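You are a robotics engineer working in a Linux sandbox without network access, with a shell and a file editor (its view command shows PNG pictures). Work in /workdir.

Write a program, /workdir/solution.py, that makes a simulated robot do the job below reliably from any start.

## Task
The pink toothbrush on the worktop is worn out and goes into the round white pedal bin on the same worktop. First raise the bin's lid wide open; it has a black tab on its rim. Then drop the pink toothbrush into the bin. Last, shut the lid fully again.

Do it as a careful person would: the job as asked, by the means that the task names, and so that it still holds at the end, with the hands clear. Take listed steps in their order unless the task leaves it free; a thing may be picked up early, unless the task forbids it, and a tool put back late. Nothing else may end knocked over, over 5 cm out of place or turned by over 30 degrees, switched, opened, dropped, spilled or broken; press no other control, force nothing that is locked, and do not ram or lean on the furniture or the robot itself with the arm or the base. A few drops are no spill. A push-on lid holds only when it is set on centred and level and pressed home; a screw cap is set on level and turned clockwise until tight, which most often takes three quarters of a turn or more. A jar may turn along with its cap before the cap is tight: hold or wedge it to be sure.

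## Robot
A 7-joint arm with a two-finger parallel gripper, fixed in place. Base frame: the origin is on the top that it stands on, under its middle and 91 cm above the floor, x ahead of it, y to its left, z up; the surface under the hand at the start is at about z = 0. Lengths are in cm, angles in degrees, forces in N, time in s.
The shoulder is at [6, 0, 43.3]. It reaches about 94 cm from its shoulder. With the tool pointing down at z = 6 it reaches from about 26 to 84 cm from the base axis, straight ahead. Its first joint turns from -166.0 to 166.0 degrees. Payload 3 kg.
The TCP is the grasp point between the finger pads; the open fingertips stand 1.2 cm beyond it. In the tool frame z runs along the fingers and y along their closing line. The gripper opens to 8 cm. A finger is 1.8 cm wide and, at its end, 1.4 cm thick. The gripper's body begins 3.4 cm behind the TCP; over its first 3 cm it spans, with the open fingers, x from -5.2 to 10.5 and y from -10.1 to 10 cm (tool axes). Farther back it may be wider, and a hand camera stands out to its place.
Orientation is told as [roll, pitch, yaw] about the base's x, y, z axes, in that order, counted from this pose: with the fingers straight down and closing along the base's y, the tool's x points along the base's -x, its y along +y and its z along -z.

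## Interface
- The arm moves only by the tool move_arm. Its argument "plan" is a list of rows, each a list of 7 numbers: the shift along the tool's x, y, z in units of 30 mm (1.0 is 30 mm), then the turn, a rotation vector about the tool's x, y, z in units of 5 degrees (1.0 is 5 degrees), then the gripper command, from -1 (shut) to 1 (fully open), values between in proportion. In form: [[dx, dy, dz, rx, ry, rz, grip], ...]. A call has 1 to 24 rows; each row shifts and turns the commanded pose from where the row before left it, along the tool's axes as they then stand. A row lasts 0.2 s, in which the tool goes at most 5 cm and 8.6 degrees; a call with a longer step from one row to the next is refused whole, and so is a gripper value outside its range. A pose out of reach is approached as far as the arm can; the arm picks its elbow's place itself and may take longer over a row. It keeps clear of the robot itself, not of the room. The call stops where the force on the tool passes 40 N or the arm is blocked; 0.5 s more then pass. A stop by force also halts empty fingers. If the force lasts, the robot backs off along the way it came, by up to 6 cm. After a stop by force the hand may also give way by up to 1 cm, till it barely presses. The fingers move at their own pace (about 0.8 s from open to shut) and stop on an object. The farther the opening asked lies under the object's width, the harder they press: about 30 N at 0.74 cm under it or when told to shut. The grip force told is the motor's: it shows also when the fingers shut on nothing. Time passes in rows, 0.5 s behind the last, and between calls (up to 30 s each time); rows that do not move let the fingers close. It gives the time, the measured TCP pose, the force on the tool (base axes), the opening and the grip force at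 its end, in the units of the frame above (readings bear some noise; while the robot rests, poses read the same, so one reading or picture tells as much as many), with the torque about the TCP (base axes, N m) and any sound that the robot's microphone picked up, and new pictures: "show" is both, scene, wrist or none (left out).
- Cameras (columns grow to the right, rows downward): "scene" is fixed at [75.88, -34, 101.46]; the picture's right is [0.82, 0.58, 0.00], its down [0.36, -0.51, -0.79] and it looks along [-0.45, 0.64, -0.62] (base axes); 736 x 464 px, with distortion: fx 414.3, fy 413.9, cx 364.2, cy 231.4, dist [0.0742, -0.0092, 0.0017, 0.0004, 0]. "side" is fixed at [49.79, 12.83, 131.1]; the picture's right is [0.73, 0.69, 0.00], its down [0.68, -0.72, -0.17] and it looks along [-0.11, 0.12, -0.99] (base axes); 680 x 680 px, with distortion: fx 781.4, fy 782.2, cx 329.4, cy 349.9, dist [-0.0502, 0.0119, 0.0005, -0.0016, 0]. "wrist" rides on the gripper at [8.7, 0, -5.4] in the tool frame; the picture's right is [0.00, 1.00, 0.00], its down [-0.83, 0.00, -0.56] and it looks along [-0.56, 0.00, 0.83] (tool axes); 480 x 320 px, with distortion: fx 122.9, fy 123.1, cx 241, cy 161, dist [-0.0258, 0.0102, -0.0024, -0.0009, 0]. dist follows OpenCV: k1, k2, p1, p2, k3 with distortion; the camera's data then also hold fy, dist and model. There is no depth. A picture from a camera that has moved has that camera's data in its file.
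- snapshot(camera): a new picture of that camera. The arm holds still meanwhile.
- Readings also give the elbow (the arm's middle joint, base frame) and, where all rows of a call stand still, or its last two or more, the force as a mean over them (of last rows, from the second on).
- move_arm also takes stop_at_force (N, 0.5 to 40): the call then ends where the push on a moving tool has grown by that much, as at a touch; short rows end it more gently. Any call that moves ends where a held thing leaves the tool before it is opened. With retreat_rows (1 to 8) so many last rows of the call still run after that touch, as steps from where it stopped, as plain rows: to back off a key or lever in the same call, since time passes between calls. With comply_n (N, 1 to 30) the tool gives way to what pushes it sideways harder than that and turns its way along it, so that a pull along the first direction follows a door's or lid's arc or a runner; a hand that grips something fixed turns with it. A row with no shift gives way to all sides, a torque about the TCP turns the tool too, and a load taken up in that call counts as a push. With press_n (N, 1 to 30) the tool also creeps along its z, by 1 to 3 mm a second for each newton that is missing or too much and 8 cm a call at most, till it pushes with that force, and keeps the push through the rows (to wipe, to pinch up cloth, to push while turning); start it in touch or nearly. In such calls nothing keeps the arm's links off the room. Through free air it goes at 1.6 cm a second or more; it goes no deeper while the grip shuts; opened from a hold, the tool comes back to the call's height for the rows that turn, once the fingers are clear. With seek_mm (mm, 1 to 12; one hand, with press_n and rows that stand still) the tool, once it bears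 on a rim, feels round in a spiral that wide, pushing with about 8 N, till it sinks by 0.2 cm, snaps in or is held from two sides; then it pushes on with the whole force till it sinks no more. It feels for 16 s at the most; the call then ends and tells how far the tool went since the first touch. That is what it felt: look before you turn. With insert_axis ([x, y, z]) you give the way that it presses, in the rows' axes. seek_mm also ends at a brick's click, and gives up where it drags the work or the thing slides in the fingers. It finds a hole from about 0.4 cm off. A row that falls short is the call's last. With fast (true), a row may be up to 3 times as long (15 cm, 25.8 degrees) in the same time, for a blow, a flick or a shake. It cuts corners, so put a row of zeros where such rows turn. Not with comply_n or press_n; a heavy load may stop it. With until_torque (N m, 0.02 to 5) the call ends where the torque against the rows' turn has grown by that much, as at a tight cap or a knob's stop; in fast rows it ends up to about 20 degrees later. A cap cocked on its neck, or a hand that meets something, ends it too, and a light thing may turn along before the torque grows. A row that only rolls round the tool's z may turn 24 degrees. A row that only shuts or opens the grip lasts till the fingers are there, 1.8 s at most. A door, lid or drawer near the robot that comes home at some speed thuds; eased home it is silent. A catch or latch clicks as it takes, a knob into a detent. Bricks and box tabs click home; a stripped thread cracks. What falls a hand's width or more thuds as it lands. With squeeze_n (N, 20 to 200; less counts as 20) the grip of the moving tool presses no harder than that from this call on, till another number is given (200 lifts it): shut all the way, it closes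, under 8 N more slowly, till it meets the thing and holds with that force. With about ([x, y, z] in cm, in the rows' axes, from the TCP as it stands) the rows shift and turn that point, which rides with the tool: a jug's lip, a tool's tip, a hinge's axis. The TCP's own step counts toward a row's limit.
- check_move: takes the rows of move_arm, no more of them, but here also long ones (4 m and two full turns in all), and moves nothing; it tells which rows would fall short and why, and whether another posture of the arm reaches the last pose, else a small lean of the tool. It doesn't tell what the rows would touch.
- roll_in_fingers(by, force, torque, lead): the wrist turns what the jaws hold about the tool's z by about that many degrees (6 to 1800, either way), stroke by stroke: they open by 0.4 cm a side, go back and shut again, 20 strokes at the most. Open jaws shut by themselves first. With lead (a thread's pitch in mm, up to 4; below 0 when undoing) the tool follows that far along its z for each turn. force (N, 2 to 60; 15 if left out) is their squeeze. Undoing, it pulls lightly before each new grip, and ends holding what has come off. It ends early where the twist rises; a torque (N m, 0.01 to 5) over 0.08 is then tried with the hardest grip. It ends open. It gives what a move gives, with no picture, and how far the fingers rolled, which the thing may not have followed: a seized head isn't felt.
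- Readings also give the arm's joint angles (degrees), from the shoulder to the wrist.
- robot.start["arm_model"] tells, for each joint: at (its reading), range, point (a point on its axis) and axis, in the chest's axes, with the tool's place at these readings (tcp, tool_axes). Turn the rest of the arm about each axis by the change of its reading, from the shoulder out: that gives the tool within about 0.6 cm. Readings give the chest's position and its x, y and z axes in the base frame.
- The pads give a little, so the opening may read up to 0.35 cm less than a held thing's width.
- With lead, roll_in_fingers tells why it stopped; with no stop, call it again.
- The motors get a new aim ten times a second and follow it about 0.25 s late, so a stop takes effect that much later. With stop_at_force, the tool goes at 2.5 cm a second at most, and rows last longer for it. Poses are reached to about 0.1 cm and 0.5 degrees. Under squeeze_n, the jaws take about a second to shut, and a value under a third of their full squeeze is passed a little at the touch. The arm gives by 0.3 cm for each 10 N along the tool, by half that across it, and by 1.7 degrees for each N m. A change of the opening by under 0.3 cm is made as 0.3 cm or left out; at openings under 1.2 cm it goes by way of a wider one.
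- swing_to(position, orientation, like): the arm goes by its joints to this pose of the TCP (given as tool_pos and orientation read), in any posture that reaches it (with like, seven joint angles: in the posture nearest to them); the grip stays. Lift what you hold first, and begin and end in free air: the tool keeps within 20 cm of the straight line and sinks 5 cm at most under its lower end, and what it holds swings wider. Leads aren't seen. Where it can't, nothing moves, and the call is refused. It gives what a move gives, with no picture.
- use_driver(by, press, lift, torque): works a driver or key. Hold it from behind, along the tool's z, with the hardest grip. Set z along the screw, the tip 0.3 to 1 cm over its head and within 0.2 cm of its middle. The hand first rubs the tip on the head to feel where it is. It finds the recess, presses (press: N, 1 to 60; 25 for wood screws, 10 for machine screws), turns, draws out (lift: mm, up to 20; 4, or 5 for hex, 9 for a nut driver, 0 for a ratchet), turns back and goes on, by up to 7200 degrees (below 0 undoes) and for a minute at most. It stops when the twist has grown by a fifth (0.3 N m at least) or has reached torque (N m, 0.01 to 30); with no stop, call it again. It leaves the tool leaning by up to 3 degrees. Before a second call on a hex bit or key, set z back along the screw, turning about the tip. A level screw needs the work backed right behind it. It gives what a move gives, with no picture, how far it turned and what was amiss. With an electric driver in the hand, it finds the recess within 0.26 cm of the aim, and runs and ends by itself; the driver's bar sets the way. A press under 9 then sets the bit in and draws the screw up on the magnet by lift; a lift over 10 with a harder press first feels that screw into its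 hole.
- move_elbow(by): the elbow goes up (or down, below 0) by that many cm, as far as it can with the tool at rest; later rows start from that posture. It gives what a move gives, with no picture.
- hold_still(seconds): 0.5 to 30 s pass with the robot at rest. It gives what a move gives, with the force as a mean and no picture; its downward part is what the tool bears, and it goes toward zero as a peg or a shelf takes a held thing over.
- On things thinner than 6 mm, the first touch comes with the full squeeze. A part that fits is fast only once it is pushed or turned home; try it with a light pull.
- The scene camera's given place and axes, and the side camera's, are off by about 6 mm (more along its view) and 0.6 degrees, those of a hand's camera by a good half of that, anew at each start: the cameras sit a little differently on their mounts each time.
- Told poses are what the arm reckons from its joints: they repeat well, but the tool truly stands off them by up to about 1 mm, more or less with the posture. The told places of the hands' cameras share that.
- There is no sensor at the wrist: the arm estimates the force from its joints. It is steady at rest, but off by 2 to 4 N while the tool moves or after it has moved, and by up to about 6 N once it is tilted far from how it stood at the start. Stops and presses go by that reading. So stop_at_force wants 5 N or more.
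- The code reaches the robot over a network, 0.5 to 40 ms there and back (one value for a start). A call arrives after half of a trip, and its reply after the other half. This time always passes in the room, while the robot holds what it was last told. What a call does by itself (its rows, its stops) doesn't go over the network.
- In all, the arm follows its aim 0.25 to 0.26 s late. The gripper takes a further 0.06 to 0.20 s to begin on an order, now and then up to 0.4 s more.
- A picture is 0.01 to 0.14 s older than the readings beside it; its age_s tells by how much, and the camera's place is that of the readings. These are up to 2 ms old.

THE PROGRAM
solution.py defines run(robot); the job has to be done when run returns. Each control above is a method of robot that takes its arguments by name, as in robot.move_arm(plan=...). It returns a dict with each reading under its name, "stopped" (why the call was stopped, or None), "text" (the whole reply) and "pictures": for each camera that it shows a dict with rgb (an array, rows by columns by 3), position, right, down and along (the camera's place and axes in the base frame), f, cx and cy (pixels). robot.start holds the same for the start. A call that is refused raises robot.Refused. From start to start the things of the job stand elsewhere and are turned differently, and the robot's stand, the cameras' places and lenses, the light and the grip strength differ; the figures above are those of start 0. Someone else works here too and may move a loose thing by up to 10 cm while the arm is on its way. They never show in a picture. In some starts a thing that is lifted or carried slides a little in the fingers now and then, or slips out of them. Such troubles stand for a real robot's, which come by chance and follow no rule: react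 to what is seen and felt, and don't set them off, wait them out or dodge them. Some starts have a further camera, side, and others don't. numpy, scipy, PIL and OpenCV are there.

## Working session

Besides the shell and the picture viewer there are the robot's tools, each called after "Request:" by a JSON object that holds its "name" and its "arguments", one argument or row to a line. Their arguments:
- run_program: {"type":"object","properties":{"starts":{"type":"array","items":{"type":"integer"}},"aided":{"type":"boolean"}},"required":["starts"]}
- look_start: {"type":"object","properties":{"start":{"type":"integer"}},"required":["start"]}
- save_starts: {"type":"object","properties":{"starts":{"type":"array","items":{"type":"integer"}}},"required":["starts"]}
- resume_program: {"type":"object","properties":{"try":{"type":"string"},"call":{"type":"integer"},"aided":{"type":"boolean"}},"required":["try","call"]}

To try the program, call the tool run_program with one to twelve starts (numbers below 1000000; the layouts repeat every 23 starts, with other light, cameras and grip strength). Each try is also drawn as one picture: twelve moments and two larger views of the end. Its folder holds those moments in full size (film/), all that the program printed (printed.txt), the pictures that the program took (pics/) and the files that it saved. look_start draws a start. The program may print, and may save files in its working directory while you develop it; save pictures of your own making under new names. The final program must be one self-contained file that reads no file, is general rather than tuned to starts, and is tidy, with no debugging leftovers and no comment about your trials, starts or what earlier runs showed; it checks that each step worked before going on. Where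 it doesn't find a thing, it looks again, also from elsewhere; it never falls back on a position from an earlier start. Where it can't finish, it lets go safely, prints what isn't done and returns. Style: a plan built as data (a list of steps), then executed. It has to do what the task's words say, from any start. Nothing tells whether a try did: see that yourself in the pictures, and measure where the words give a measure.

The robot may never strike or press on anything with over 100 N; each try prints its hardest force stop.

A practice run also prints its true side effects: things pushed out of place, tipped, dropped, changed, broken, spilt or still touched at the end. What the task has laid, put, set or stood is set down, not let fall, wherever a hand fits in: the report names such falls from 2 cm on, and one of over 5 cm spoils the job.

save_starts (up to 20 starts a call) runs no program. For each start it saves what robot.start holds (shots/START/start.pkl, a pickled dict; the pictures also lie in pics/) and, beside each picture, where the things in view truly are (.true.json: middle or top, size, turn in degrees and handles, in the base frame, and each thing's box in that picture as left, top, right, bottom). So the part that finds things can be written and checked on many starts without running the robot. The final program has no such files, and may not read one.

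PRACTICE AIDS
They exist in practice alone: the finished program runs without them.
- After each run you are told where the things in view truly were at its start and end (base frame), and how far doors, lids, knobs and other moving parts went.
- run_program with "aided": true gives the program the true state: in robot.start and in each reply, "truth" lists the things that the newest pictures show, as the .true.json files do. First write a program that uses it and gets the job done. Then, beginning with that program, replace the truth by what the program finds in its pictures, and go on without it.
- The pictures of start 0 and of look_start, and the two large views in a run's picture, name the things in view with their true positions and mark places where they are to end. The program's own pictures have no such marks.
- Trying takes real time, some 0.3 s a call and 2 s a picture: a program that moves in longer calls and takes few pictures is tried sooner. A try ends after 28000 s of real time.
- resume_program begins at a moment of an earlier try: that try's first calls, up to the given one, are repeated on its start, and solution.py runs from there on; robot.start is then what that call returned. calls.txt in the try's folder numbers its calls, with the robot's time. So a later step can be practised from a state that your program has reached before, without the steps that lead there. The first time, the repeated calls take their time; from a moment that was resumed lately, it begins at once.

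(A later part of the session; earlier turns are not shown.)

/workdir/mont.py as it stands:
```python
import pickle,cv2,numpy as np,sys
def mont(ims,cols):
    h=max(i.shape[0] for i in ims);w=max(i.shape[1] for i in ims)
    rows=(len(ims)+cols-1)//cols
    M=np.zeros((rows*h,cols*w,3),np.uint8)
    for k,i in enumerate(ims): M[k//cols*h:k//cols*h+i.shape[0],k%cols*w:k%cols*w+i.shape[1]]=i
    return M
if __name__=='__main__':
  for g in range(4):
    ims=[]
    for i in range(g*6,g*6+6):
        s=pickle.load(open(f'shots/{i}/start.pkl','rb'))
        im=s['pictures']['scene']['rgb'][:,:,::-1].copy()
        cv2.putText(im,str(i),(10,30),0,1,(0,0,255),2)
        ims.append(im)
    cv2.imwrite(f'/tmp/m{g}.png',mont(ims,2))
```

View /tmp/a.png

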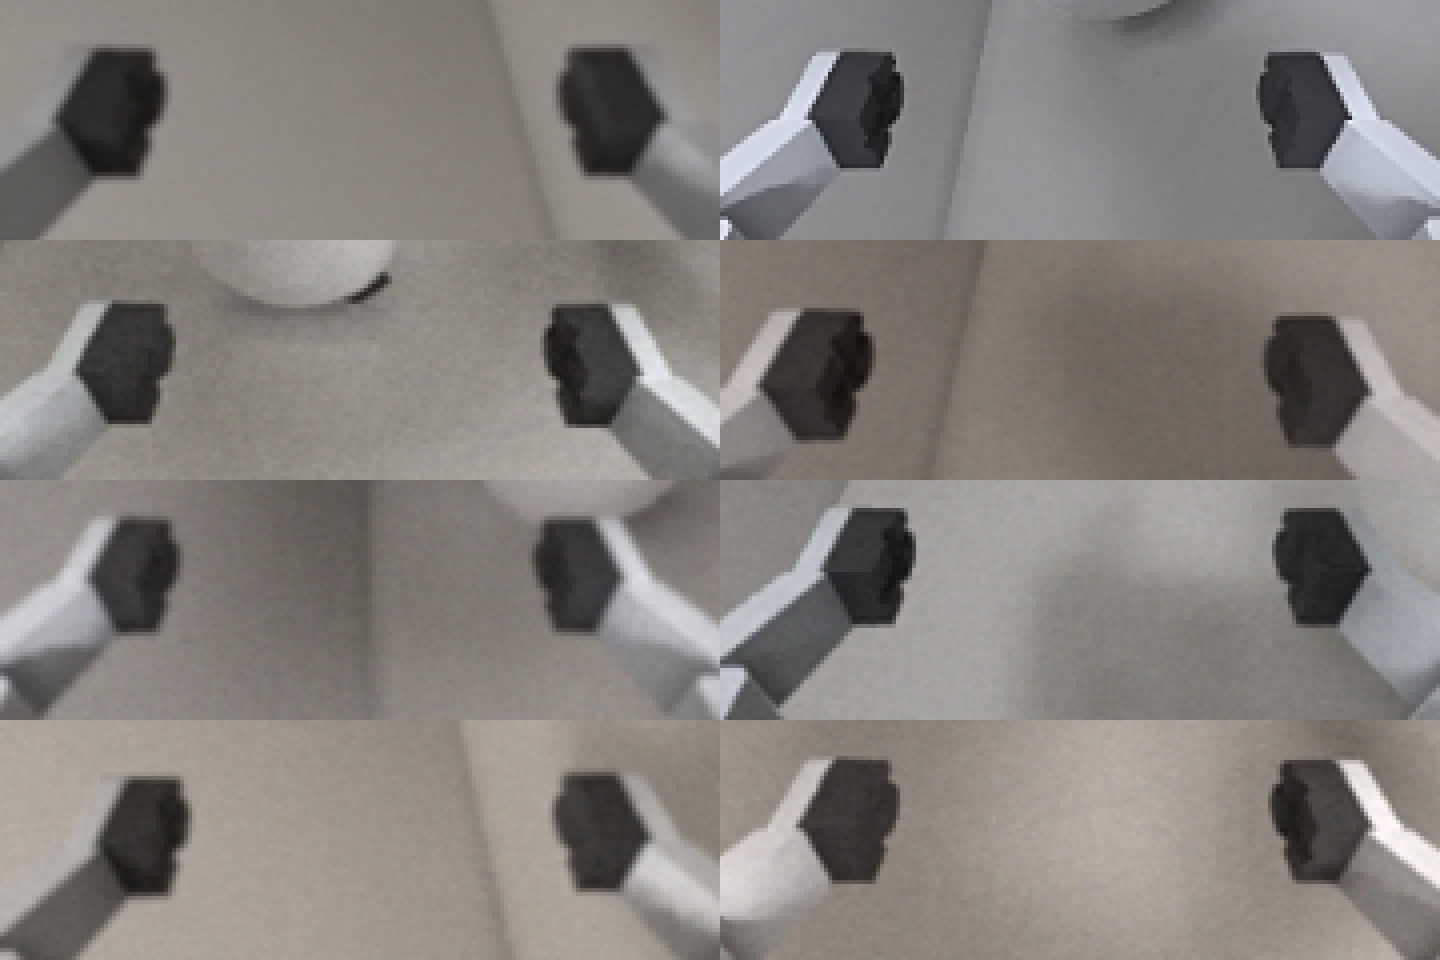

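```bash
cd /workdir; ls; wc -l src/*; cat build.py dev.py lib.py
```

```text
aid1.py
aid2.py
base.py
build.py
dev.py
e1.py
e2.py
e3.py
e4.py
e5.py
ikfit.py
k.py
kin0.py
lib.py
m2.py
m3.py
m4.py
m5.py
m6.py
m7.py
mont.py
ov.py
pics
runs
shots
show.py
showlog.py
solution.py
src
start0
t_hops.py
t_hops2.py
t_hops3.py
t_hops4.py
t_pick.py
t_plan.py
t_seq.py
t_seq2.py
tab.py
wt0.py
wt1.py
   45 src/p0_head.py
   93 src/p1_arm.py
  138 src/p2_world.py
  148 src/p3_plan.py
  173 src/p4_tasks.py
   56 src/p6_exec.py
  653 total
import sys,glob
def text(extra=()):
    return ''.join(open(f).read() for f in sorted(glob.glob('/workdir/src/p*.py')))+''.join(open(f).read() for f in extra)
if __name__=='__main__':
    open('/workdir/solution.py','w').write(text(sys.argv[1:]))
import os
os.environ['OMP_NUM_THREADS']=os.environ['OPENBLAS_NUM_THREADS']='1'
import sys,time,pickle,json,glob,build,lib
exec(compile(build.text(),'sol','exec'))
np.set_printoptions(precision=1,suppress=True,linewidth=200)
WN={0:90,6:90,21:90,2:0,7:0,8:0,20:0,22:0,10:135}
WD=[21.6,15,16.2,15.3,18.4,15,14.7,22.4,13.3,15,31,24,16.7,16.3,13.9,27,18.7,15.5,19.6,18.7,20.2,17.8,14.5]
def true_world(i):
    s,T=lib.load(i);b=T['pedal bin'];L=i%23
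    bn=Bin(b['centre'][0],b['centre'][1],b['yaw']-90.)
    a=WN.get(L,45);w=bn.centre@heading(a)+WD[L];w=round((w-29.7)/5)*5+29.7
    top=Worktop(a,1,w-62,bn.centre@heading(a-90)+14)
    return s,T,World(top,bn)
import pickle,json,glob,numpy as np,cv2
from mont import mont
def load(i):
    s=pickle.load(open(f'/workdir/shots/{i}/start.pkl','rb'))
    T={}
    for f in glob.glob(f'/workdir/shots/{i}/pics/*.true.json'):
        for t in json.load(open(f))['things']: T[t['name']]=t
    return s,T
def proj(c,P):
    P=np.atleast_2d(np.asarray(P,float))-np.asarray(c['position'])
    z=P@np.asarray(c['along']);x=P@np.asarray(c['right'])/z;y=P@np.asarray(c['down'])/z
    k1,k2,p1,p2,k3=c['dist'];r=x*x+y*y;g=1+r*(k1+r*(k2+r*k3))
    return np.c_[c['f']*(x*g+2*p1*x*y+p2*(r+2*x*x))+c['cx'],c['fy']*(y*g+p1*(r+2*y*y)+2*p2*x*y)+c['cy']]
def ray(c,uv):
    uv=np.atleast_2d(np.asarray(uv,float))
    K=np.array([[c['f'],0,c['cx']],[0,c['fy'],c['cy']],[0,0,1]])
    n=cv2.undistortPointsIter(uv.reshape(-1,1,2),K,np.asarray(c['dist'],float),None,None,(3,50,1e-6)).reshape(-1,2)
    return n[:,:1]*np.asarray(c['right'])+n[:,1:]*np.asarray(c['down'])+np.asarray(c['along'])
def onz(c,uv,z):
    d=ray(c,uv);p=np.asarray(c['position'])
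    return p+d*((z-p[2])/d[:,2:])
def ortho(c,z,x0,x1,y0,y1,res,R=np.eye(2),o=(0,0)):
    xs=np.arange(x0,x1,res);ys=np.arange(y1,y0,-res)
    X,Y=np.meshgrid(xs,ys)
    P=np.c_[np.c_[X.ravel(),Y.ravel()]@R.T+o,np.full(X.size,z)]
    uv=proj(c,P).astype(np.float32).reshape(*X.shape,2)
    return cv2.remap(np.ascontiguousarray(c['rgb'][:,:,::-1]),uv[...,0],uv[...,1],cv2.INTER_CUBIC)
```

```bash
cd /workdir; cat src/p0_head.py src/p1_arm.py src/p2_world.py
```

```text
"""Open a pedal bin by its tab, drop the pink toothbrush into it and shut it again.

Lengths are in cm and angles in degrees; places are in the robot's base frame.
"""
from collections import namedtuple
from dataclasses import dataclass, replace
from functools import reduce

import cv2
import numpy as np
from scipy import ndimage, optimize
from scipy.spatial.transform import Rotation

UP = np.array([0.0, 0.0, 1.0])


class Trouble(Exception):
    """A step did not go as planned."""


class NoRoom(Trouble):
    """No motion was found that does a task and keeps clear of everything."""


def heading(angle):
    """The level unit vector at this angle from the x axis."""
    angle = np.radians(angle)
    return np.stack([np.cos(angle), np.sin(angle), np.zeros_like(angle)], -1)


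def turned(rotation_vector):
    return Rotation.from_rotvec(rotation_vector, degrees=True).as_matrix()


def length(vectors):
    return np.linalg.norm(vectors, axis=-1)


def excess(value, limit=0.0):
    return np.maximum(value - limit, 0.0)


def solid(*gaps):
    """Signed distance from a solid, given how far a point lies outside each of its bounds."""
    return np.sqrt(sum(excess(gap) ** 2 for gap in gaps)) + np.minimum(reduce(np.maximum, gaps), 0.0)


# ---------------------------------------------------------------- the arm

LINKS = ((0, 33.3, 0), (0, 0, -1), (0, 31.6, 1), (8.25, 0, 1), (-8.25, 38.4, -1), (0, 0, 1), (8.8, 0, 1))
ARM_FOOT = np.array([6.0, 0.0, 10.0])
TOOL_LENGTH = 20.7
JOINT_SIGN = np.array([1, 1, 1, -1, 1, -1, 1])
JOINT_ZERO = np.array([0, 0, 0, 0, 0, 180, 45])
JOINT_LOW = np.array([-164, -99, -164, 6, -164, -33, -209])
JOINT_HIGH = np.array([164, 99, 164, 174, 164, 179, 119])
TOOL_DOWN = np.diag([-1.0, 1.0, -1.0])
FULL_OPENING = 8.0
CAMERA_AT = np.array([8.7, 0.0, -5.4])
CAMERA_AXES = np.array([[0.0, 1.0, 0.0], [-0.83, 0.0, -0.56], [-0.56, 0.0, 0.83]])

# Balls that cover the robot: link number (7 is the tool), centre in its frame, radius.
TRUNK = [(0, 0, -7, 0, 6.3), (0, 0, -2, 0, 6), (0, 0, 0, -12, 6), (0, 0, 0, -18, 6.3),
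         (1, 0, 0, 7, 6.3), (1, 0, -7, 2, 5.5), (1, 0, -12, 0, 6), (1, 0, -17, 0, 6)]
ELBOW = [(2, 0, 0, -8, 6), (2, 4, 2, -3, 5.5), (2, 8.25, 5.8, 0, 6.3), (3, 0, 0, 0, 5.6), (3, 0, 0, 5.8, 6.3),
         (3, -4, 3, 2, 5.5), (3, -8.25, 8.5, 0, 6)]
FOREARM = [(4, 0, 0, -22, 6), (4, 0, 4, -18, 4.5), (4, 0, 7.5, -14, 3.5), (4, 0, 8.5, -10, 3.5), (4, 0, 9, -5.5, 3.7)]
WRIST = [(4, 0, 3, 0, 5), (4, 0, 8, 0, 5.5), (5, 0, 0, 0.9, 5), (5, 4.4, 0, 0, 5), (5, 8.8, 3.8, 0, 5.2),
         (5, 8.8, -1.5, 0, 4.6), (6, 0, 0, 7.5, 4.5), (6, 3.3, 3.3, 8.2, 3), (6, 5, 5, 8.5, 2.6)]
HAND = ([(7, 0, y, -5.5, 2.2) for y in np.linspace(-8, 8, 7)]
        + [(7, 0, y, -8.3, 2.8) for y in np.linspace(-7.6, 7.6, 5)]
        + [(7, 0, -9, -4.6, 1.4), (7, 0, 9, -4.6, 1.4), (7, 0, 6, -11.5, 2), (7, -3.8, 0, -6, 1.8),
           (7, -3.8, 0, -8, 1.8), (7, 6, 0, -8.7, 1.3), (7, 9.6, 0, -6.7, 1.9)])
FINGERS = [(7, 0, side * y, z, radius) for side in (-1, 1)
           for y, z, radius in ((0.7, 0.3, 0.9), (0.9, -1.1, 1.0), (1.3, -2.6, 1.3))]
BALLS = np.array(TRUNK + ELBOW + FOREARM + WRIST + HAND + FINGERS, float)
_, FIRST_ELBOW, FIRST_FOREARM, FIRST_WRIST, FIRST_HAND, FIRST_FINGER = np.cumsum(
    [0] + [len(group) for group in (TRUNK, ELBOW, FOREARM, WRIST, HAND)])
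BALL_WEIGHTS = (np.eye(8)[BALLS[:, 0].astype(int), :, None]
                * np.c_[BALLS[:, 1:4], np.ones(len(BALLS))][:, None]).reshape(len(BALLS), 32)
FINGER_SIDE = np.sign(BALLS[FIRST_FINGER:, 2])


def link_frames(joints):
    """The x, y and z axes and the origin of the seven links and the tool: shape (..., 8, 4, 3)."""
    angles = np.radians(joints * JOINT_SIGN + JOINT_ZERO)[..., None]
    cos, sin = np.cos(angles), np.sin(angles)
    frames = np.empty(joints.shape[:-1] + (8, 4, 3))
    (x, y, z), origin = np.eye(3), ARM_FOOT
    for k, (offset, rise, twist) in enumerate(LINKS):
        if twist:
            y, z = twist * z, -twist * y
        origin = origin + offset * x + rise * z
        x, y = cos[..., k, :] * x + sin[..., k, :] * y, cos[..., k, :] * y - sin[..., k, :] * x
        for row, vector in enumerate((x, y, z, origin)):
            frames[..., k, row, :] = vector
    for row, vector in enumerate(((y - x) / 2 ** 0.5, -(x + y) / 2 ** 0.5, z, origin + TOOL_LENGTH * z)):
        frames[..., 7, row, :] = vector
    return frames


def tool_pose(frames):
    return frames[..., 7, 3, :], frames[..., 7, :3, :].swapaxes(-1, -2)


def pose_error(frames, position, rotation):
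    """What the tool lacks to a pose: the shift in cm, then the turn scaled to a 30 cm lever."""
    shift = position - frames[..., 7, 3, :]
    if rotation is None:
        return shift
    turn = np.cross(frames[..., 7, :3, :], rotation.swapaxes(-1, -2)).sum(-2)
    return np.concatenate([shift, 15 * turn], -1)


def joint_slopes(frames):
    """How the pose error's six terms change with each joint, per radian."""
    axes = frames[..., :7, 2, :] * JOINT_SIGN[:, None]
    levers = frames[..., 7:, 3, :] - frames[..., :7, 3, :]
    return np.concatenate([np.cross(axes, levers), 30 * axes], -1)


def agility(frames):
    """Falls toward zero as the arm nears a posture in which the tool can't go every way."""
    slopes = joint_slopes(frames)
    gram = slopes.swapaxes(-1, -2) @ slopes + 0.01 * np.eye(6)
    return np.trace(np.linalg.inv(gram), axis1=-2, axis2=-1) ** -0.5


def reach(joints, position, rotation=None, gains=(0.6, 1.0, 1.0)):
    """The joints moved to a pose by the least motion, as the robot itself moves them."""
    for gain in gains:
        frames = link_frames(joints)
        error = pose_error(frames, position, rotation)
        slopes = joint_slopes(frames)[..., :error.shape[-1]]
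        gram = slopes.swapaxes(-1, -2) @ slopes + 0.5 * np.eye(error.shape[-1])
        step = (slopes @ np.linalg.solve(gram, error[..., None]))[..., 0]
        joints = joints + gain * np.degrees(step / np.maximum(length(step), 1.0)[..., None])
    return joints


# ---------------------------------------------------------------- the surroundings

BIN_RADIUS, BIN_HEIGHT, HINGE_HEIGHT = 12.55, 34.6, 34.9
LID_UNDERSIDE, TAB_TOP, TAB_END, TAB_HALF_WIDTH = -0.15, 0.6, 27.15, 3.6
WORKTOP_DEPTH, CORNER_GAP = 62.0, 23.0
PLATE_MIDDLE, PLATE_HALF = np.array([-2.25, 4.0, 8.75]), np.array([17.25, 17.0, 1.25])
MAST_AT, MAST_RADIUS = (-17.0, 17.5), 4.0
BRUSH_HEAD, BRUSH_BUTT, BRUSH_THICKNESS = 13.3, 5.7, 0.9


def dome(radius):
    """The height of the lid's top over its hinge."""
    return 3.9 - 0.0145 * np.minimum(radius, BIN_RADIUS) ** 2


@dataclass(frozen=True)
class Bin:
    x: float
    y: float
    yaw: float
    lid: float = 0.0

    @property
    def centre(self):
        return np.array([self.x, self.y, 0.0])

    @property
    def axes(self):
        """Rows: toward the tab, along the hinge, up."""
        return np.array([heading(self.yaw), heading(self.yaw + 90), UP])

    @property
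    def hinge(self):
        return self.centre + np.array([-BIN_RADIUS, 0.0, HINGE_HEIGHT]) @ self.axes

    def lid_axes(self, angle):
        """Rows: from the hinge to the tab, along the hinge, out of the lid's top."""
        return turned([0.0, angle, 0.0]) @ self.axes

    def on_lid(self, points, angle):
        return self.hinge + np.asarray(points) @ self.lid_axes(angle)


@dataclass(frozen=True)
class Worktop:
    """The wall stands in the direction `angle`; the worktop ends toward `angle` - 90 * `hand`."""
    angle: float
    hand: int
    front: float
    end: float

    @property
    def axes(self):
        """Rows: toward the free end, toward the wall, up."""
        return np.array([heading(self.angle - 90 * self.hand), heading(self.angle), UP])

    @property
    def wall(self):
        return self.front + WORKTOP_DEPTH

    def inside(self, points):
        """How far points lie within the worktop's front edge and free end."""
        along, back, _ = np.moveaxis(points @ self.axes.T, -1, 0)
        return np.minimum(back - self.front, self.end - along)


Brush = namedtuple("Brush", "grip yaw")
Clutter = namedtuple("Clutter", "corner cell distance")


@dataclass
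class World:
    """What is known of the surroundings. The gaps are distances from points to what stands there."""
    top: Worktop
    bin: Bin
    clutter: Clutter = None

    def room_gap(self, x, y, z):
        along, back = (x * axis[0] + y * axis[1] for axis in self.top.axes[:2])
        tap = solid(along - 5, self.top.wall - 24 - back, z - 38)
        sink_side = solid(along + 30, z - 30)
        mast = np.hypot(x - MAST_AT[0], y - MAST_AT[1]) - MAST_RADIUS
        return reduce(np.minimum, (self.top.wall - back, self.top.end + CORNER_GAP - along, tap, sink_side, mast))

    def low_gap(self, x, y, z):
        plate = solid(*(abs(v - middle) - half for v, middle, half in zip((x, y, z), PLATE_MIDDLE, PLATE_HALF)))
        foot = solid(np.hypot(excess(abs(x - 2), 3), y) - 9.5, abs(z - 12) - 12)
        gap = np.minimum(plate, foot)
        low = z < 32
        if self.clutter and low.any():
            cells = (np.array([x[low], y[low], z[low]]) - self.clutter.corner[:, None]) / self.clutter.cell
            gap[low] = np.minimum(gap[low], ndimage.map_coordinates(self.clutter.distance, cells, order=1, cval=99))
        return gap

    def bin_gap(self, x, y, z, lid, hollow=False):
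        ahead, aside = ((x - self.bin.x) * axis[0] + (y - self.bin.y) * axis[1] for axis in self.bin.axes[:2])
        outside = np.hypot(ahead, aside) - BIN_RADIUS
        body = solid(abs(outside + 0.3) - 0.3 if hollow else outside, z - BIN_HEIGHT)
        pedal = solid(abs(ahead - 15) - 2.8, abs(aside) - 4, z - 4)
        cos, sin = np.cos(np.radians(lid)), np.sin(np.radians(lid))
        out = (ahead + BIN_RADIUS) * cos + (z - HINGE_HEIGHT) * sin
        over = (z - HINGE_HEIGHT) * cos - (ahead + BIN_RADIUS) * sin
        radius = np.hypot(out - BIN_RADIUS, aside)
        disc = solid(radius - BIN_RADIUS, np.maximum(LID_UNDERSIDE - over, over - dome(radius)))
        tab = solid(abs(out - TAB_END + 2) - 2, abs(aside) - TAB_HALF_WIDTH,
                    np.maximum(LID_UNDERSIDE - over, over - TAB_TOP))
        return reduce(np.minimum, (body, pedal, disc, tab))

    def gap(self, points, hollow=False):
        """The distance from points to whatever is nearest, the worktop apart."""
        x, y, z = np.moveaxis(points, -1, 0).copy()
        return reduce(np.minimum, (self.room_gap(x, y, z), self.low_gap(x, y, z),
                                   self.bin_gap(x, y, z, self.bin.lid, hollow)))

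    def slack(self, frames, width, lid, touching):
        """By how much each ball keeps the distance that it has to keep: shape (..., balls).

        Where `touching`, the fingers may come up to the bin and the worktop.
        """
        width, lid, touching = (np.asarray(v)[..., None] for v in (width, lid, touching))
        centres = BALL_WEIGHTS @ frames.reshape(frames.shape[:-3] + (32, 3))
        centres[..., FIRST_FINGER:, :] += (width * FINGER_SIDE / 2)[..., None] * frames[..., 7, 1:2, :]
        radii, number = BALLS[FIRST_ELBOW:, 4], np.arange(FIRST_ELBOW, len(BALLS))
        need = np.select([number < FIRST_HAND, number < FIRST_FINGER], [2.0, 0.8], 0.3)
        x, y, z = np.moveaxis(centres[..., FIRST_ELBOW:, :], -1, 0).copy()
        near = np.minimum(self.bin_gap(x, y, z, lid), z) - radii - need
        near = np.where(touching & (number >= FIRST_FINGER), 4 * (near + 0.8), near)
        gaps = reduce(np.minimum, (near, self.room_gap(x, y, z) - radii - 1.5 * need,
                                   self.low_gap(x, y, z) - radii - 0.6 * need))
        for first, others in ((FIRST_WRIST, slice(FIRST_ELBOW + 1)), (FIRST_HAND, slice(FIRST_FOREARM, FIRST_WRIST))):
            outer, inner = centres[..., first:, :], centres[..., others, :]
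            squares = ((outer ** 2).sum(-1)[..., None, :] + (inner ** 2).sum(-1)[..., None]
                       - 2 * inner @ outer.swapaxes(-1, -2))
            apart = (np.sqrt(abs(squares)) - BALLS[others, 4, None]).min(-2) - BALLS[first:, 4] - 1.0
            gaps[..., first - FIRST_ELBOW:] = np.minimum(gaps[..., first - FIRST_ELBOW:], apart)
        return gaps
```

```bash
cd /workdir; cat src/p3_plan.py
```

```text
# ---------------------------------------------------------------- planning

# A pose of the tool on a route, with the fingers' opening and the lid's angle there.
Stop = namedtuple("Stop", "position rotation width lid touching", defaults=(False,))
# route(position, rotation, settings) gives stops and faults for a first pose and some free settings;
# a search begins with the tool at `anchor`, in one of `rotations`, and with settings between `low` and `high`.
Task = namedtuple("Task", "route anchor low high rotations", defaults=((), (), None))
Motion = namedtuple("Motion", "stops joints genes slack cost")

RANDOM = np.random.default_rng(0)
EASY_POSTURE = np.array([0, 0, 0, 120, 0, 65, -45])
LEAST_SLACK = -0.25


def crowding(slack, comfort):
    return 0.25 * excess(-slack, -comfort) / comfort ** 0.5 + 2.0 * excess(-slack)


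def joint_strain(joints):
    return excess(abs(joints - (JOINT_LOW + JOINT_HIGH) / 2), (JOINT_HIGH - JOINT_LOW) / 2 - 12)


def flat(parts):
    return np.concatenate([np.reshape(part, (len(part), -1)) for part in parts], 1)


def improve(faults_of, genes, rounds):
    """Damped least squares on several guesses at once; returns them with the best first."""
    size = genes.shape[1]
    damping = np.full(len(genes), 1e-3)
    faults = faults_of(genes)
    for done in range(1, rounds + 1):
        count = len(genes)
        nudged = faults_of((genes[:, None] + 0.05 * np.eye(size)).reshape(-1, size)).reshape(count, size, -1)
        slopes = (nudged - faults[:, None]) / 0.05
        dampings = damping[:, None] * np.array([0.2, 1.0, 6.0, 40.0])
        gram = (slopes @ slopes.swapaxes(1, 2))[:, None] + dampings[..., None, None] * np.eye(size)
        tries = genes[:, None] - np.linalg.solve(gram, (slopes @ faults[..., None])[:, None])[..., 0]
        outcomes = faults_of(tries.reshape(-1, size)).reshape(count, 4, -1)
        best = np.arange(count), (outcomes ** 2).sum(-1).argmin(1)
        better = (outcomes[best] ** 2).sum(-1) < (faults ** 2).sum(-1)
        genes = np.where(better[:, None], tries[best], genes)
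        faults = np.where(better[:, None], outcomes[best], faults)
        damping = np.where(better, np.maximum(dampings[best], 1e-5), 100 * damping)
        keep = np.argsort((faults ** 2).sum(-1))[:count if done % 4 else (count + 1) // 2]
        genes, faults, damping = genes[keep], faults[keep], damping[keep]
    return genes


def follow(world, joints, stops, faults, comfort):
    """Lets a batch of arms follow their stops; gives the faults, the postures and the least slack."""
    stops = [Stop(*stop[:2], *(np.broadcast_to(v, len(joints)) for v in stop[2:])) for stop in stops]
    path = [joints]
    for stop in stops:
        path.append(reach(path[-1], stop.position, stop.rotation))
    steps, path = np.diff(np.stack(path, 1), axis=1), np.stack(path[1:], 1)
    route = Stop(*(np.stack(values, 1) for values in zip(*stops)))
    frames = link_frames(path)
    slack = world.slack(frames, *route[2:])
    hard = flat([2 * pose_error(frames, *route[:2]), 0.15 * joint_strain(path),
                 0.4 * excess(5.0, agility(frames)), *faults])
    soft = [0.01 * steps, 0.05 * excess(abs(steps), 22), 0.01 * excess(abs(path[..., 1]), 55), crowding(slack, comfort)]
    return flat([hard, *soft]), stops, path, np.minimum(slack.min((1, 2)), 1.0 - abs(hard).max(1))


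def as_motion(genes, faults, stops, path, slack):
    return Motion([Stop(*(v[0] for v in stop)) for stop in stops], path[0], genes[0], slack[0], (faults ** 2).sum())


def try_out(world, task, genes, posture, bound):
    """Follows a task's route; genes are seven joint angles that give its first pose, then its settings.

    A `bound` arm has to get to that pose from `posture`; a free one is only drawn toward it.
    """
    joints, settings = genes[:, :7], genes[:, 7:]
    stops, faults = task.route(*tool_pose(link_frames(joints)), settings)
    beyond = excess(abs(settings - np.add(task.low, task.high) / 2), np.subtract(task.high, task.low) / 2)
    faults, stops, path, slack = follow(world, np.tile(posture, (len(genes), 1)) if bound else joints, stops,
                                        [0.3 * beyond, *faults], 2.5)
    return flat([faults, 0.0025 * (path[:, 0] - posture), 0.002 * (path[:, -1] - EASY_POSTURE)]), stops, path, slack


def adjust(world, task, posture, genes):
    """A plan for a task, fitted anew to the posture that the arm is in."""
    genes = improve(lambda batch: try_out(world, task, batch, posture, True)[0], np.r_[posture, genes[7:]][None], 12)
    return as_motion(genes, *try_out(world, task, genes, posture, True))


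def search(world, task, posture, effort):
    """Some good ways to do a task, each in a posture of its own, the best first."""
    def faults_of(batch):
        return try_out(world, task, batch, posture, False)[0]

    count = 800 * effort
    joints = RANDOM.uniform(JOINT_LOW, JOINT_HIGH, (count, 7)) * 0.8 + 0.2 * EASY_POSTURE
    joints[::2, :4] = posture[:4] + RANDOM.normal(0, 25, (count // 2, 4))
    rotations = None if task.rotations is None else RANDOM.choice(task.rotations, count)
    settings = RANDOM.uniform(task.low, task.high, (count, len(task.low)))
    settings += RANDOM.uniform(0, 1, (count, 1)) * (np.add(task.low, task.high) / 2 - settings)
    genes = np.c_[reach(joints, task.anchor, rotations, gains=[1.0] * 10), settings]
    found = []
    for guess in improve(faults_of, genes[np.argsort((faults_of(genes) ** 2).sum(1))[:24 * effort]], 15)[:, None]:
        motion = as_motion(guess, *try_out(world, task, guess, posture, False))
        if motion.slack > LEAST_SLACK and all(abs(motion.joints[0] - m.joints[0]).max() > 25 for m in found):
            found.append(motion)
    return found


def plan_transit(world, start, goal, width, effort):
    """A free way to the tool pose of `goal` that also brings the arm as near to that posture as it can."""
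    count = int(np.clip(abs(goal - start).max() / 22, 2, 7)) + effort

    def outcome(vias, count=count):
        ends = np.ones((len(vias), 1, 1))
        knots = np.concatenate([start * ends, vias.reshape(-1, 2, 7), goal * ends], 1)
        guide = np.linspace(knots[:, :-1], knots[:, 1:], count + 1, axis=2)[:, :, 1:].reshape(len(vias), -1, 7)
        positions, rotations = tool_pose(link_frames(guide.swapaxes(0, 1)))
        stops = [Stop(*pose, width, world.bin.lid) for pose in zip(positions, rotations)]
        faults, stops, path, slack = follow(world, knots[:, 0], stops, [], 4.5)
        return flat([faults, 0.07 * (path[:, -1] - goal), 0.002 * np.diff(knots, axis=1)]), stops, path, slack

    def faults_of(vias):
        return outcome(vias)[0]

    straight = np.linspace(start, goal, 4)[1:3].reshape(1, 14)
    vias = np.r_[straight, straight + RANDOM.normal(0, 18 * effort, (120 * effort, 14))]
    vias = improve(faults_of, vias[np.argsort((faults_of(vias) ** 2).sum(1))[:4 * effort]], 12)[:1]
    return as_motion(vias, *outcome(vias, 3 * count))


def plan_task(world, task, posture, width):
    """The way from this posture to where a task begins, and the task's own motion from there."""
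    stuck = min(world.slack(link_frames(posture), width, world.bin.lid, False).min(), 0.0)
    plans = []
    for effort in (1, 2, 3):
        for ideal in search(world, task, posture, effort)[:3]:
            way = plan_transit(world, posture, ideal.joints[0], width, effort)
            motion = adjust(world, task, way.joints[-1], ideal.genes)
            slack = min(way.slack - stuck, motion.slack)
            if slack > LEAST_SLACK:
                plans.append((motion.cost + 2 * excess(0.5, slack), way, motion))
            if slack > 0.3 and motion.cost < ideal.cost + 0.3:
                return min(plans, key=lambda plan: plan[0])[1:]
        if plans and effort > 1:
            return min(plans, key=lambda plan: plan[0])[1:]
    raise NoRoom("there is no room for the hand")
```

```bash
cd /workdir; cat src/p4_tasks.py src/p6_exec.py
```

```text
# ---------------------------------------------------------------- what the hand has to do

PICK_OPENING = 3.6


def tip_on_lid(bin_, angle, rotation, finger, width, out, aside, gap):
    """Where the TCP stands when a fingertip reaches in to `out` from the hinge, `gap` off the tab.

    `finger` is the side of the tool's y axis that it is on, or 0 for both tips together;
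    the gap is under the tab when it is below 0, else over it.
    """
    axes = bin_.lid_axes(angle)
    extent = abs(axes @ rotation) @ [0.9, 0.7 if np.any(finger) else 1.4, 0.9]
    over = np.where(gap < 0, LID_UNDERSIDE - extent[:, 2], TAB_TOP + extent[:, 2]) + gap
    tip = bin_.hinge + np.stack([out + extent[:, 0], aside, over], -1) @ axes
    return tip - rotation[..., 1] * np.reshape(finger * (width / 2 + 0.7), (-1, 1)) - 0.3 * rotation[..., 2]


def turning(bin_, first, settings, share):
    """The tool's rotation part way along a route: a steady turn and one that comes and goes."""
    return turned((settings[:, :3] * share + settings[:, 3:6] * 4 * share * (1 - share)) @ bin_.axes) @ first


def backed_off(stop, distance, touching=False):
    return stop._replace(position=stop.position - distance * stop.rotation[..., 2], touching=touching)


def under_tab(angle):
    """How close to the hinge a lifting fingertip reaches; near the rim it stays outside the bin."""
    return np.interp(angle, (8, 22), (25.4, 24.7))


def opening_task(bin_, final):
    """Shut fingertips go under the tab, lift it along its arc and draw back."""
    def route(_, first, settings):
        def lifting(angle, gap=-0.01, touching=True):
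            share = angle / final
            rotation = turning(bin_, first, settings, share)
            aside = 0.1 * settings[:, 6] * (1 - 0.6 * share)
            position = tip_on_lid(bin_, angle, rotation, 0, 0.0, under_tab(angle), aside, gap)
            return Stop(position, rotation, 0.0, angle, touching)

        entry = lifting(0.0, -1.1)
        arc = [lifting(angle) for angle in (3.0, 9.0, *np.linspace(22, final, 7))]
        rising = [-stop.rotation[..., 2] @ bin_.lid_axes(stop.lid)[2] for stop in arc]
        stops = [backed_off(entry, 6.0), backed_off(entry, 2.5, True), entry, *arc, lifting(final, -7.0, False)]
        return stops, [0.012 * settings[:, 6], *(4 * excess(rise, 0.5) for rise in rising)]

    return Task(route, bin_.on_lid([TAB_END + 3, 0, 0], 0.0),
                (-70, -90, -70, -25, -25, -25, -26), (70, 70, 70, 25, 25, 25, 26))


def closing_task(bin_):
    """The open fingers straddle the tab: the rear one tips the lid, the front one lets it down."""
    start = bin_.lid
    pulls = np.linspace(start, min(start, 58.0), 4)[1:]

    def route(_, first, settings):
        width = np.clip(0.1 * settings[:, 8], 4.0, FULL_OPENING)
        rear = np.sign(first[..., 1] @ bin_.lid_axes(start)[2])

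        def pose(angle, finger, out, gap):
            share = 1 - angle / start
            rotation = turning(bin_, first, settings, share)
            aside = 0.1 * (settings[:, 6] * (1 - share) + settings[:, 7] * share)
            position = tip_on_lid(bin_, angle, rotation, finger, width, out, aside, gap)
            return Stop(position, rotation, width, angle, True)

        entry = pose(start, rear, TAB_END - 1.6, 0.1 * settings[:, 9])
        stops, faults = [backed_off(entry, 6.5), backed_off(entry, 2.0, True), entry], [0.012 * settings[:, 6:8]]
        for angle in pulls:
            stop = pose(angle, rear, TAB_END - 1.8, 0.1 * settings[:, 9])
            tip = stop.position - stop.rotation[..., 1] * (rear * (width / 2 + 0.7))[:, None]
            ahead, aside, up = ((tip + 0.3 * stop.rotation[..., 2] - bin_.hinge) @ bin_.axes.T).T
            out = np.hypot(ahead, up)
            resting = np.degrees(np.arctan2(up, ahead) + 1.25 / out)
            stops += [stop, stop._replace(lid=np.maximum(resting, angle - 4 * excess(80, angle)))]
            depth = np.maximum(BIN_RADIUS - np.hypot(out - BIN_RADIUS, aside),
                               np.minimum(TAB_END - out, TAB_HALF_WIDTH - abs(aside)))
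            faults += [excess(1.2, depth), 0.3 * excess(resting, angle - 3)]
        lowering = [pose(angle, -rear, under_tab(angle) + 0.1, -0.01) for angle in (36.0, 22.0, 9.0, 3.0)]
        faults += [4 * excess(-stop.rotation[..., 2] @ bin_.lid_axes(stop.lid)[2], 0.5) for stop in lowering]
        leaving = pose(0.0, -rear, under_tab(0.0) + 0.2, -0.9)
        return [*stops, *lowering, leaving, backed_off(leaving, 2.5, True), backed_off(leaving, 6.0)], faults

    return Task(route, bin_.on_lid([TAB_END + 3, 0, -4], start),
                (-70, -20, -70, -25, -25, -25, -24, -26, 45, 8), (70, 110, 70, 25, 25, 25, 24, 26, 80, 18))


def along_brush(brush, offsets):
    """Points on the lying toothbrush, counted from the middle of its pink grip toward its head."""
    return brush.grip + np.multiply.outer(offsets, heading(brush.yaw))


def level(settings):
    return np.c_[settings, np.zeros(len(settings))]


def binning_task(world, brush):
    """The fingers take the toothbrush by its grip, lift it clear and carry it the short way to the bin's mouth."""
    lengthwise = heading(brush.yaw)
    offsets = np.linspace(-BRUSH_BUTT, BRUSH_HEAD, 7)

    def route(_, first, settings):
        hold, sideways, detour, miss, dip, turn = np.split(settings, [1, 3, 6, 8, 9], axis=1)
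        height = 0.04 + abs(first[:, 2]) @ [0.9, PICK_OPENING / 2 + 1.4, 1.2]
        spot = along_brush(brush, 0.1 * hold[:, 0])
        down = Stop(spot * [1, 1, 0] + height[:, None] * UP, first, PICK_OPENING, world.bin.lid, True)
        squared = np.cross(first[..., 1], UP)
        squared *= (np.sign(squared @ lengthwise) / length(squared))[:, None]
        load = ((spot - down.position)[:, None] + (offsets - 0.1 * hold)[..., None] * squared[:, None]) @ first

        def rotation_at(share):
            return turned(share * turn[:, :1] * UP) @ first @ turned(share * level(turn[:, 1:]))

        carry = [down._replace(position=down.position + shift, width=1.4)
                 for shift in (2.5 * UP, 3.5 * UP + 0.2 * level(sideways), 9 * UP + 0.2 * level(sideways))]
        ends = load[:, [0, -1]] @ rotation_at(1.0).swapaxes(1, 2)
        mouth = world.bin.centre + 0.1 * level(miss) - ends.mean(1) * [1, 1, 0]
        over = mouth + (BIN_HEIGHT + 5 - ends[..., 2].min(1, keepdims=True)) * UP
        begin = carry[-1].position
        bend = (0.8 * begin + 0.2 * over) * [1, 1, 0] + 55 * UP + 0.3 * detour
        for share in np.linspace(0, 1, 10)[1:]:
            position = (1 - share) ** 2 * begin + 2 * share * (1 - share) * bend + share ** 2 * over
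            carry.append(Stop(position, rotation_at(share), 1.4, world.bin.lid))
        carry.append(carry[-1]._replace(position=over - 0.1 * dip * UP))
        carried = np.stack([stop.position[:, None] + load @ stop.rotation.swapaxes(1, 2) for stop in carry], 1)
        margins = np.r_[0.8, 1.5, np.full(len(carry) - 3, 3.5), 2.0][:, None]
        skew, roll, pitch = first[..., 1] @ lengthwise, first[:, 2, 1], first[:, 2, 0]
        faults = [2 * skew, 20 * excess(abs(skew), 0.25), 6 * roll, 60 * excess(abs(roll), 0.04),
                  1.3 * pitch, 15 * excess(abs(pitch), 0.4), 5 * excess(first[:, 2, 2]),
                  0.015 * hold, 0.006 * sideways, 0.005 * detour, 0.008 * miss, 0.004 * (dip - 50), 0.002 * turn,
                  0.3 * excess(margins, world.gap(carried, hollow=True)),
                  0.03 * excess(15, world.top.inside(carried[:, 3:-3, 3]))]
        return [backed_off(down, 9.0), backed_off(down, 5.0), backed_off(down, 2.5, True), down, *carry], faults

    astride = [turned(yaw * UP) @ TOOL_DOWN @ turned([0, pitch, 0])
               for yaw in (brush.yaw, brush.yaw + 180) for pitch in (-18, 0, 18)]
    return Task(route, brush.grip + 8 * UP, (-24, -50, -50, -50, -50, -30, -25, -25, 0, -130, -45, -60),
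                (14, 50, 50, 50, 50, 30, 25, 25, 70, 130, 45, 60), np.array(astride))


def dragging_task(world, brush):
    """Shut fingertips bear lightly on the toothbrush and draw it out to where there is room to grip it."""
    def route(_, rotation, settings):
        height = BRUSH_THICKNESS + abs(rotation[:, 2]) @ [0.9, 0.7, 1.2]
        corner = np.clip(4 * rotation[:, 2, :1], -0.9, 0.9) * rotation[..., 0] - 1.2 * rotation[..., 2]
        spot = (along_brush(brush, 0.1 * settings[:, 0]) + corner) * [1, 1, 0]
        down = Stop(spot + height[:, None] * UP, rotation, 0.0, world.bin.lid, True)
        pull = 0.2 * level(settings[:, 1:])
        drawn = [down._replace(position=down.position + share * pull) for share in (0.33, 0.67, 1.0)]
        lying = along_brush(brush, np.linspace(-BRUSH_BUTT, BRUSH_HEAD, 5)) + pull[:, None]
        faults = [0.08 * excess(15, world.gap(brush.grip + pull + 8 * UP)), 0.2 * excess(3, world.gap(lying)),
                  0.15 * excess(4, world.top.inside(lying)), 0.7 * rotation[:, 2, 0], 1.5 * rotation[:, 2, 1],
                  0.2 * excess(5, length(pull)), 0.005 * (settings - [25, 0, 0])]
        return [backed_off(down, 8.0), backed_off(down, 2.5, True), backed_off(down, 0.4, True), down, *drawn,
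                backed_off(drawn[-1], 2.0, True), backed_off(drawn[-1], 8.0)], faults

    return Task(route, brush.grip + 6 * UP, (-48, -50, -50), (90, 50, 50))


def looking_task(world, target, eye, width):
    """The hand camera stands near `eye` and has `target` in the part of its picture that is free."""
    def route(position, rotation, _):
        camera = position + rotation @ CAMERA_AT
        sight = ((target - camera)[:, None] @ rotation @ CAMERA_AXES.T)[:, 0]
        faults = [0.06 * (camera - eye), 2.5 * (sight / length(sight)[:, None] - [0.0, -0.3, 0.95])]
        stop = Stop(position, rotation, width, world.bin.lid)
        return [stop], [fault / np.hypot(1, 1.2 * fault) for fault in faults]

    return Task(route, eye + 10 * (target - eye) / length(target - eye))


# ---------------------------------------------------------------- driving the robot

def pose_of(reading):
    rotation = Rotation.from_euler("xyz", reading["orientation"], degrees=True).as_matrix() @ TOOL_DOWN
    return np.array(reading["tool_pos"], float), rotation


class Arm:
    """The robot's controls in terms of postures and stops; it keeps the newest reading."""

    def __init__(self, robot):
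        self.robot, self.reading = robot, robot.start
        self.grip = min(robot.start["gripper_width"] / 4 - 1, 1.0)

    @property
    def joints(self):
        return np.array(self.reading["joint angles"], float)

    @property
    def width(self):
        return self.reading["gripper_width"]

    def call(self, control, **arguments):
        try:
            self.reading = getattr(self.robot, control)(**arguments)
        except self.robot.Refused as refusal:
            raise Trouble(f"the robot refused a move ({refusal})") from refusal
        if self.reading["stopped"]:
            raise Trouble(f"a move was stopped ({self.reading['stopped']})")

    def set_opening(self, width):
        self.grip = float(np.clip(width / 4 - 1, -1, 1))
        self.call("move_arm", plan=[[0, 0, 0, 0, 0, 0, self.grip]])

    def rows_through(self, stops, step):
        position, rotation = pose_of(self.reading)
        rows = []
        for stop in stops:
            shift = stop.position - position
            turn = Rotation.from_matrix(rotation.T @ stop.rotation).as_rotvec(degrees=True)
            count = int(np.ceil(max(length(shift) / step, length(turn) / min(3 * step, 8)) - 0.01))
            for _ in range(count):
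                rows.append([*(shift @ rotation / 3 / count).tolist(), *(turn / 5 / count).tolist(), self.grip])
                position, rotation = position + shift / count, rotation @ turned(turn / count)
        return rows

    def glide(self, stops, step=1.5, force=None):
        """Moves the tool straight from stop to stop, `step` cm a row; `force` ends it at a hard touch."""
        rows = self.rows_through(stops, step)
        guard = {"stop_at_force": force} if force else {}
        for first in range(0, len(rows), 24):
            self.call("move_arm", plan=rows[first:first + 24], **guard)
        if length(pose_of(self.reading)[0] - stops[-1].position) > 1.0:
            raise Trouble("the hand fell short of its aim")
```

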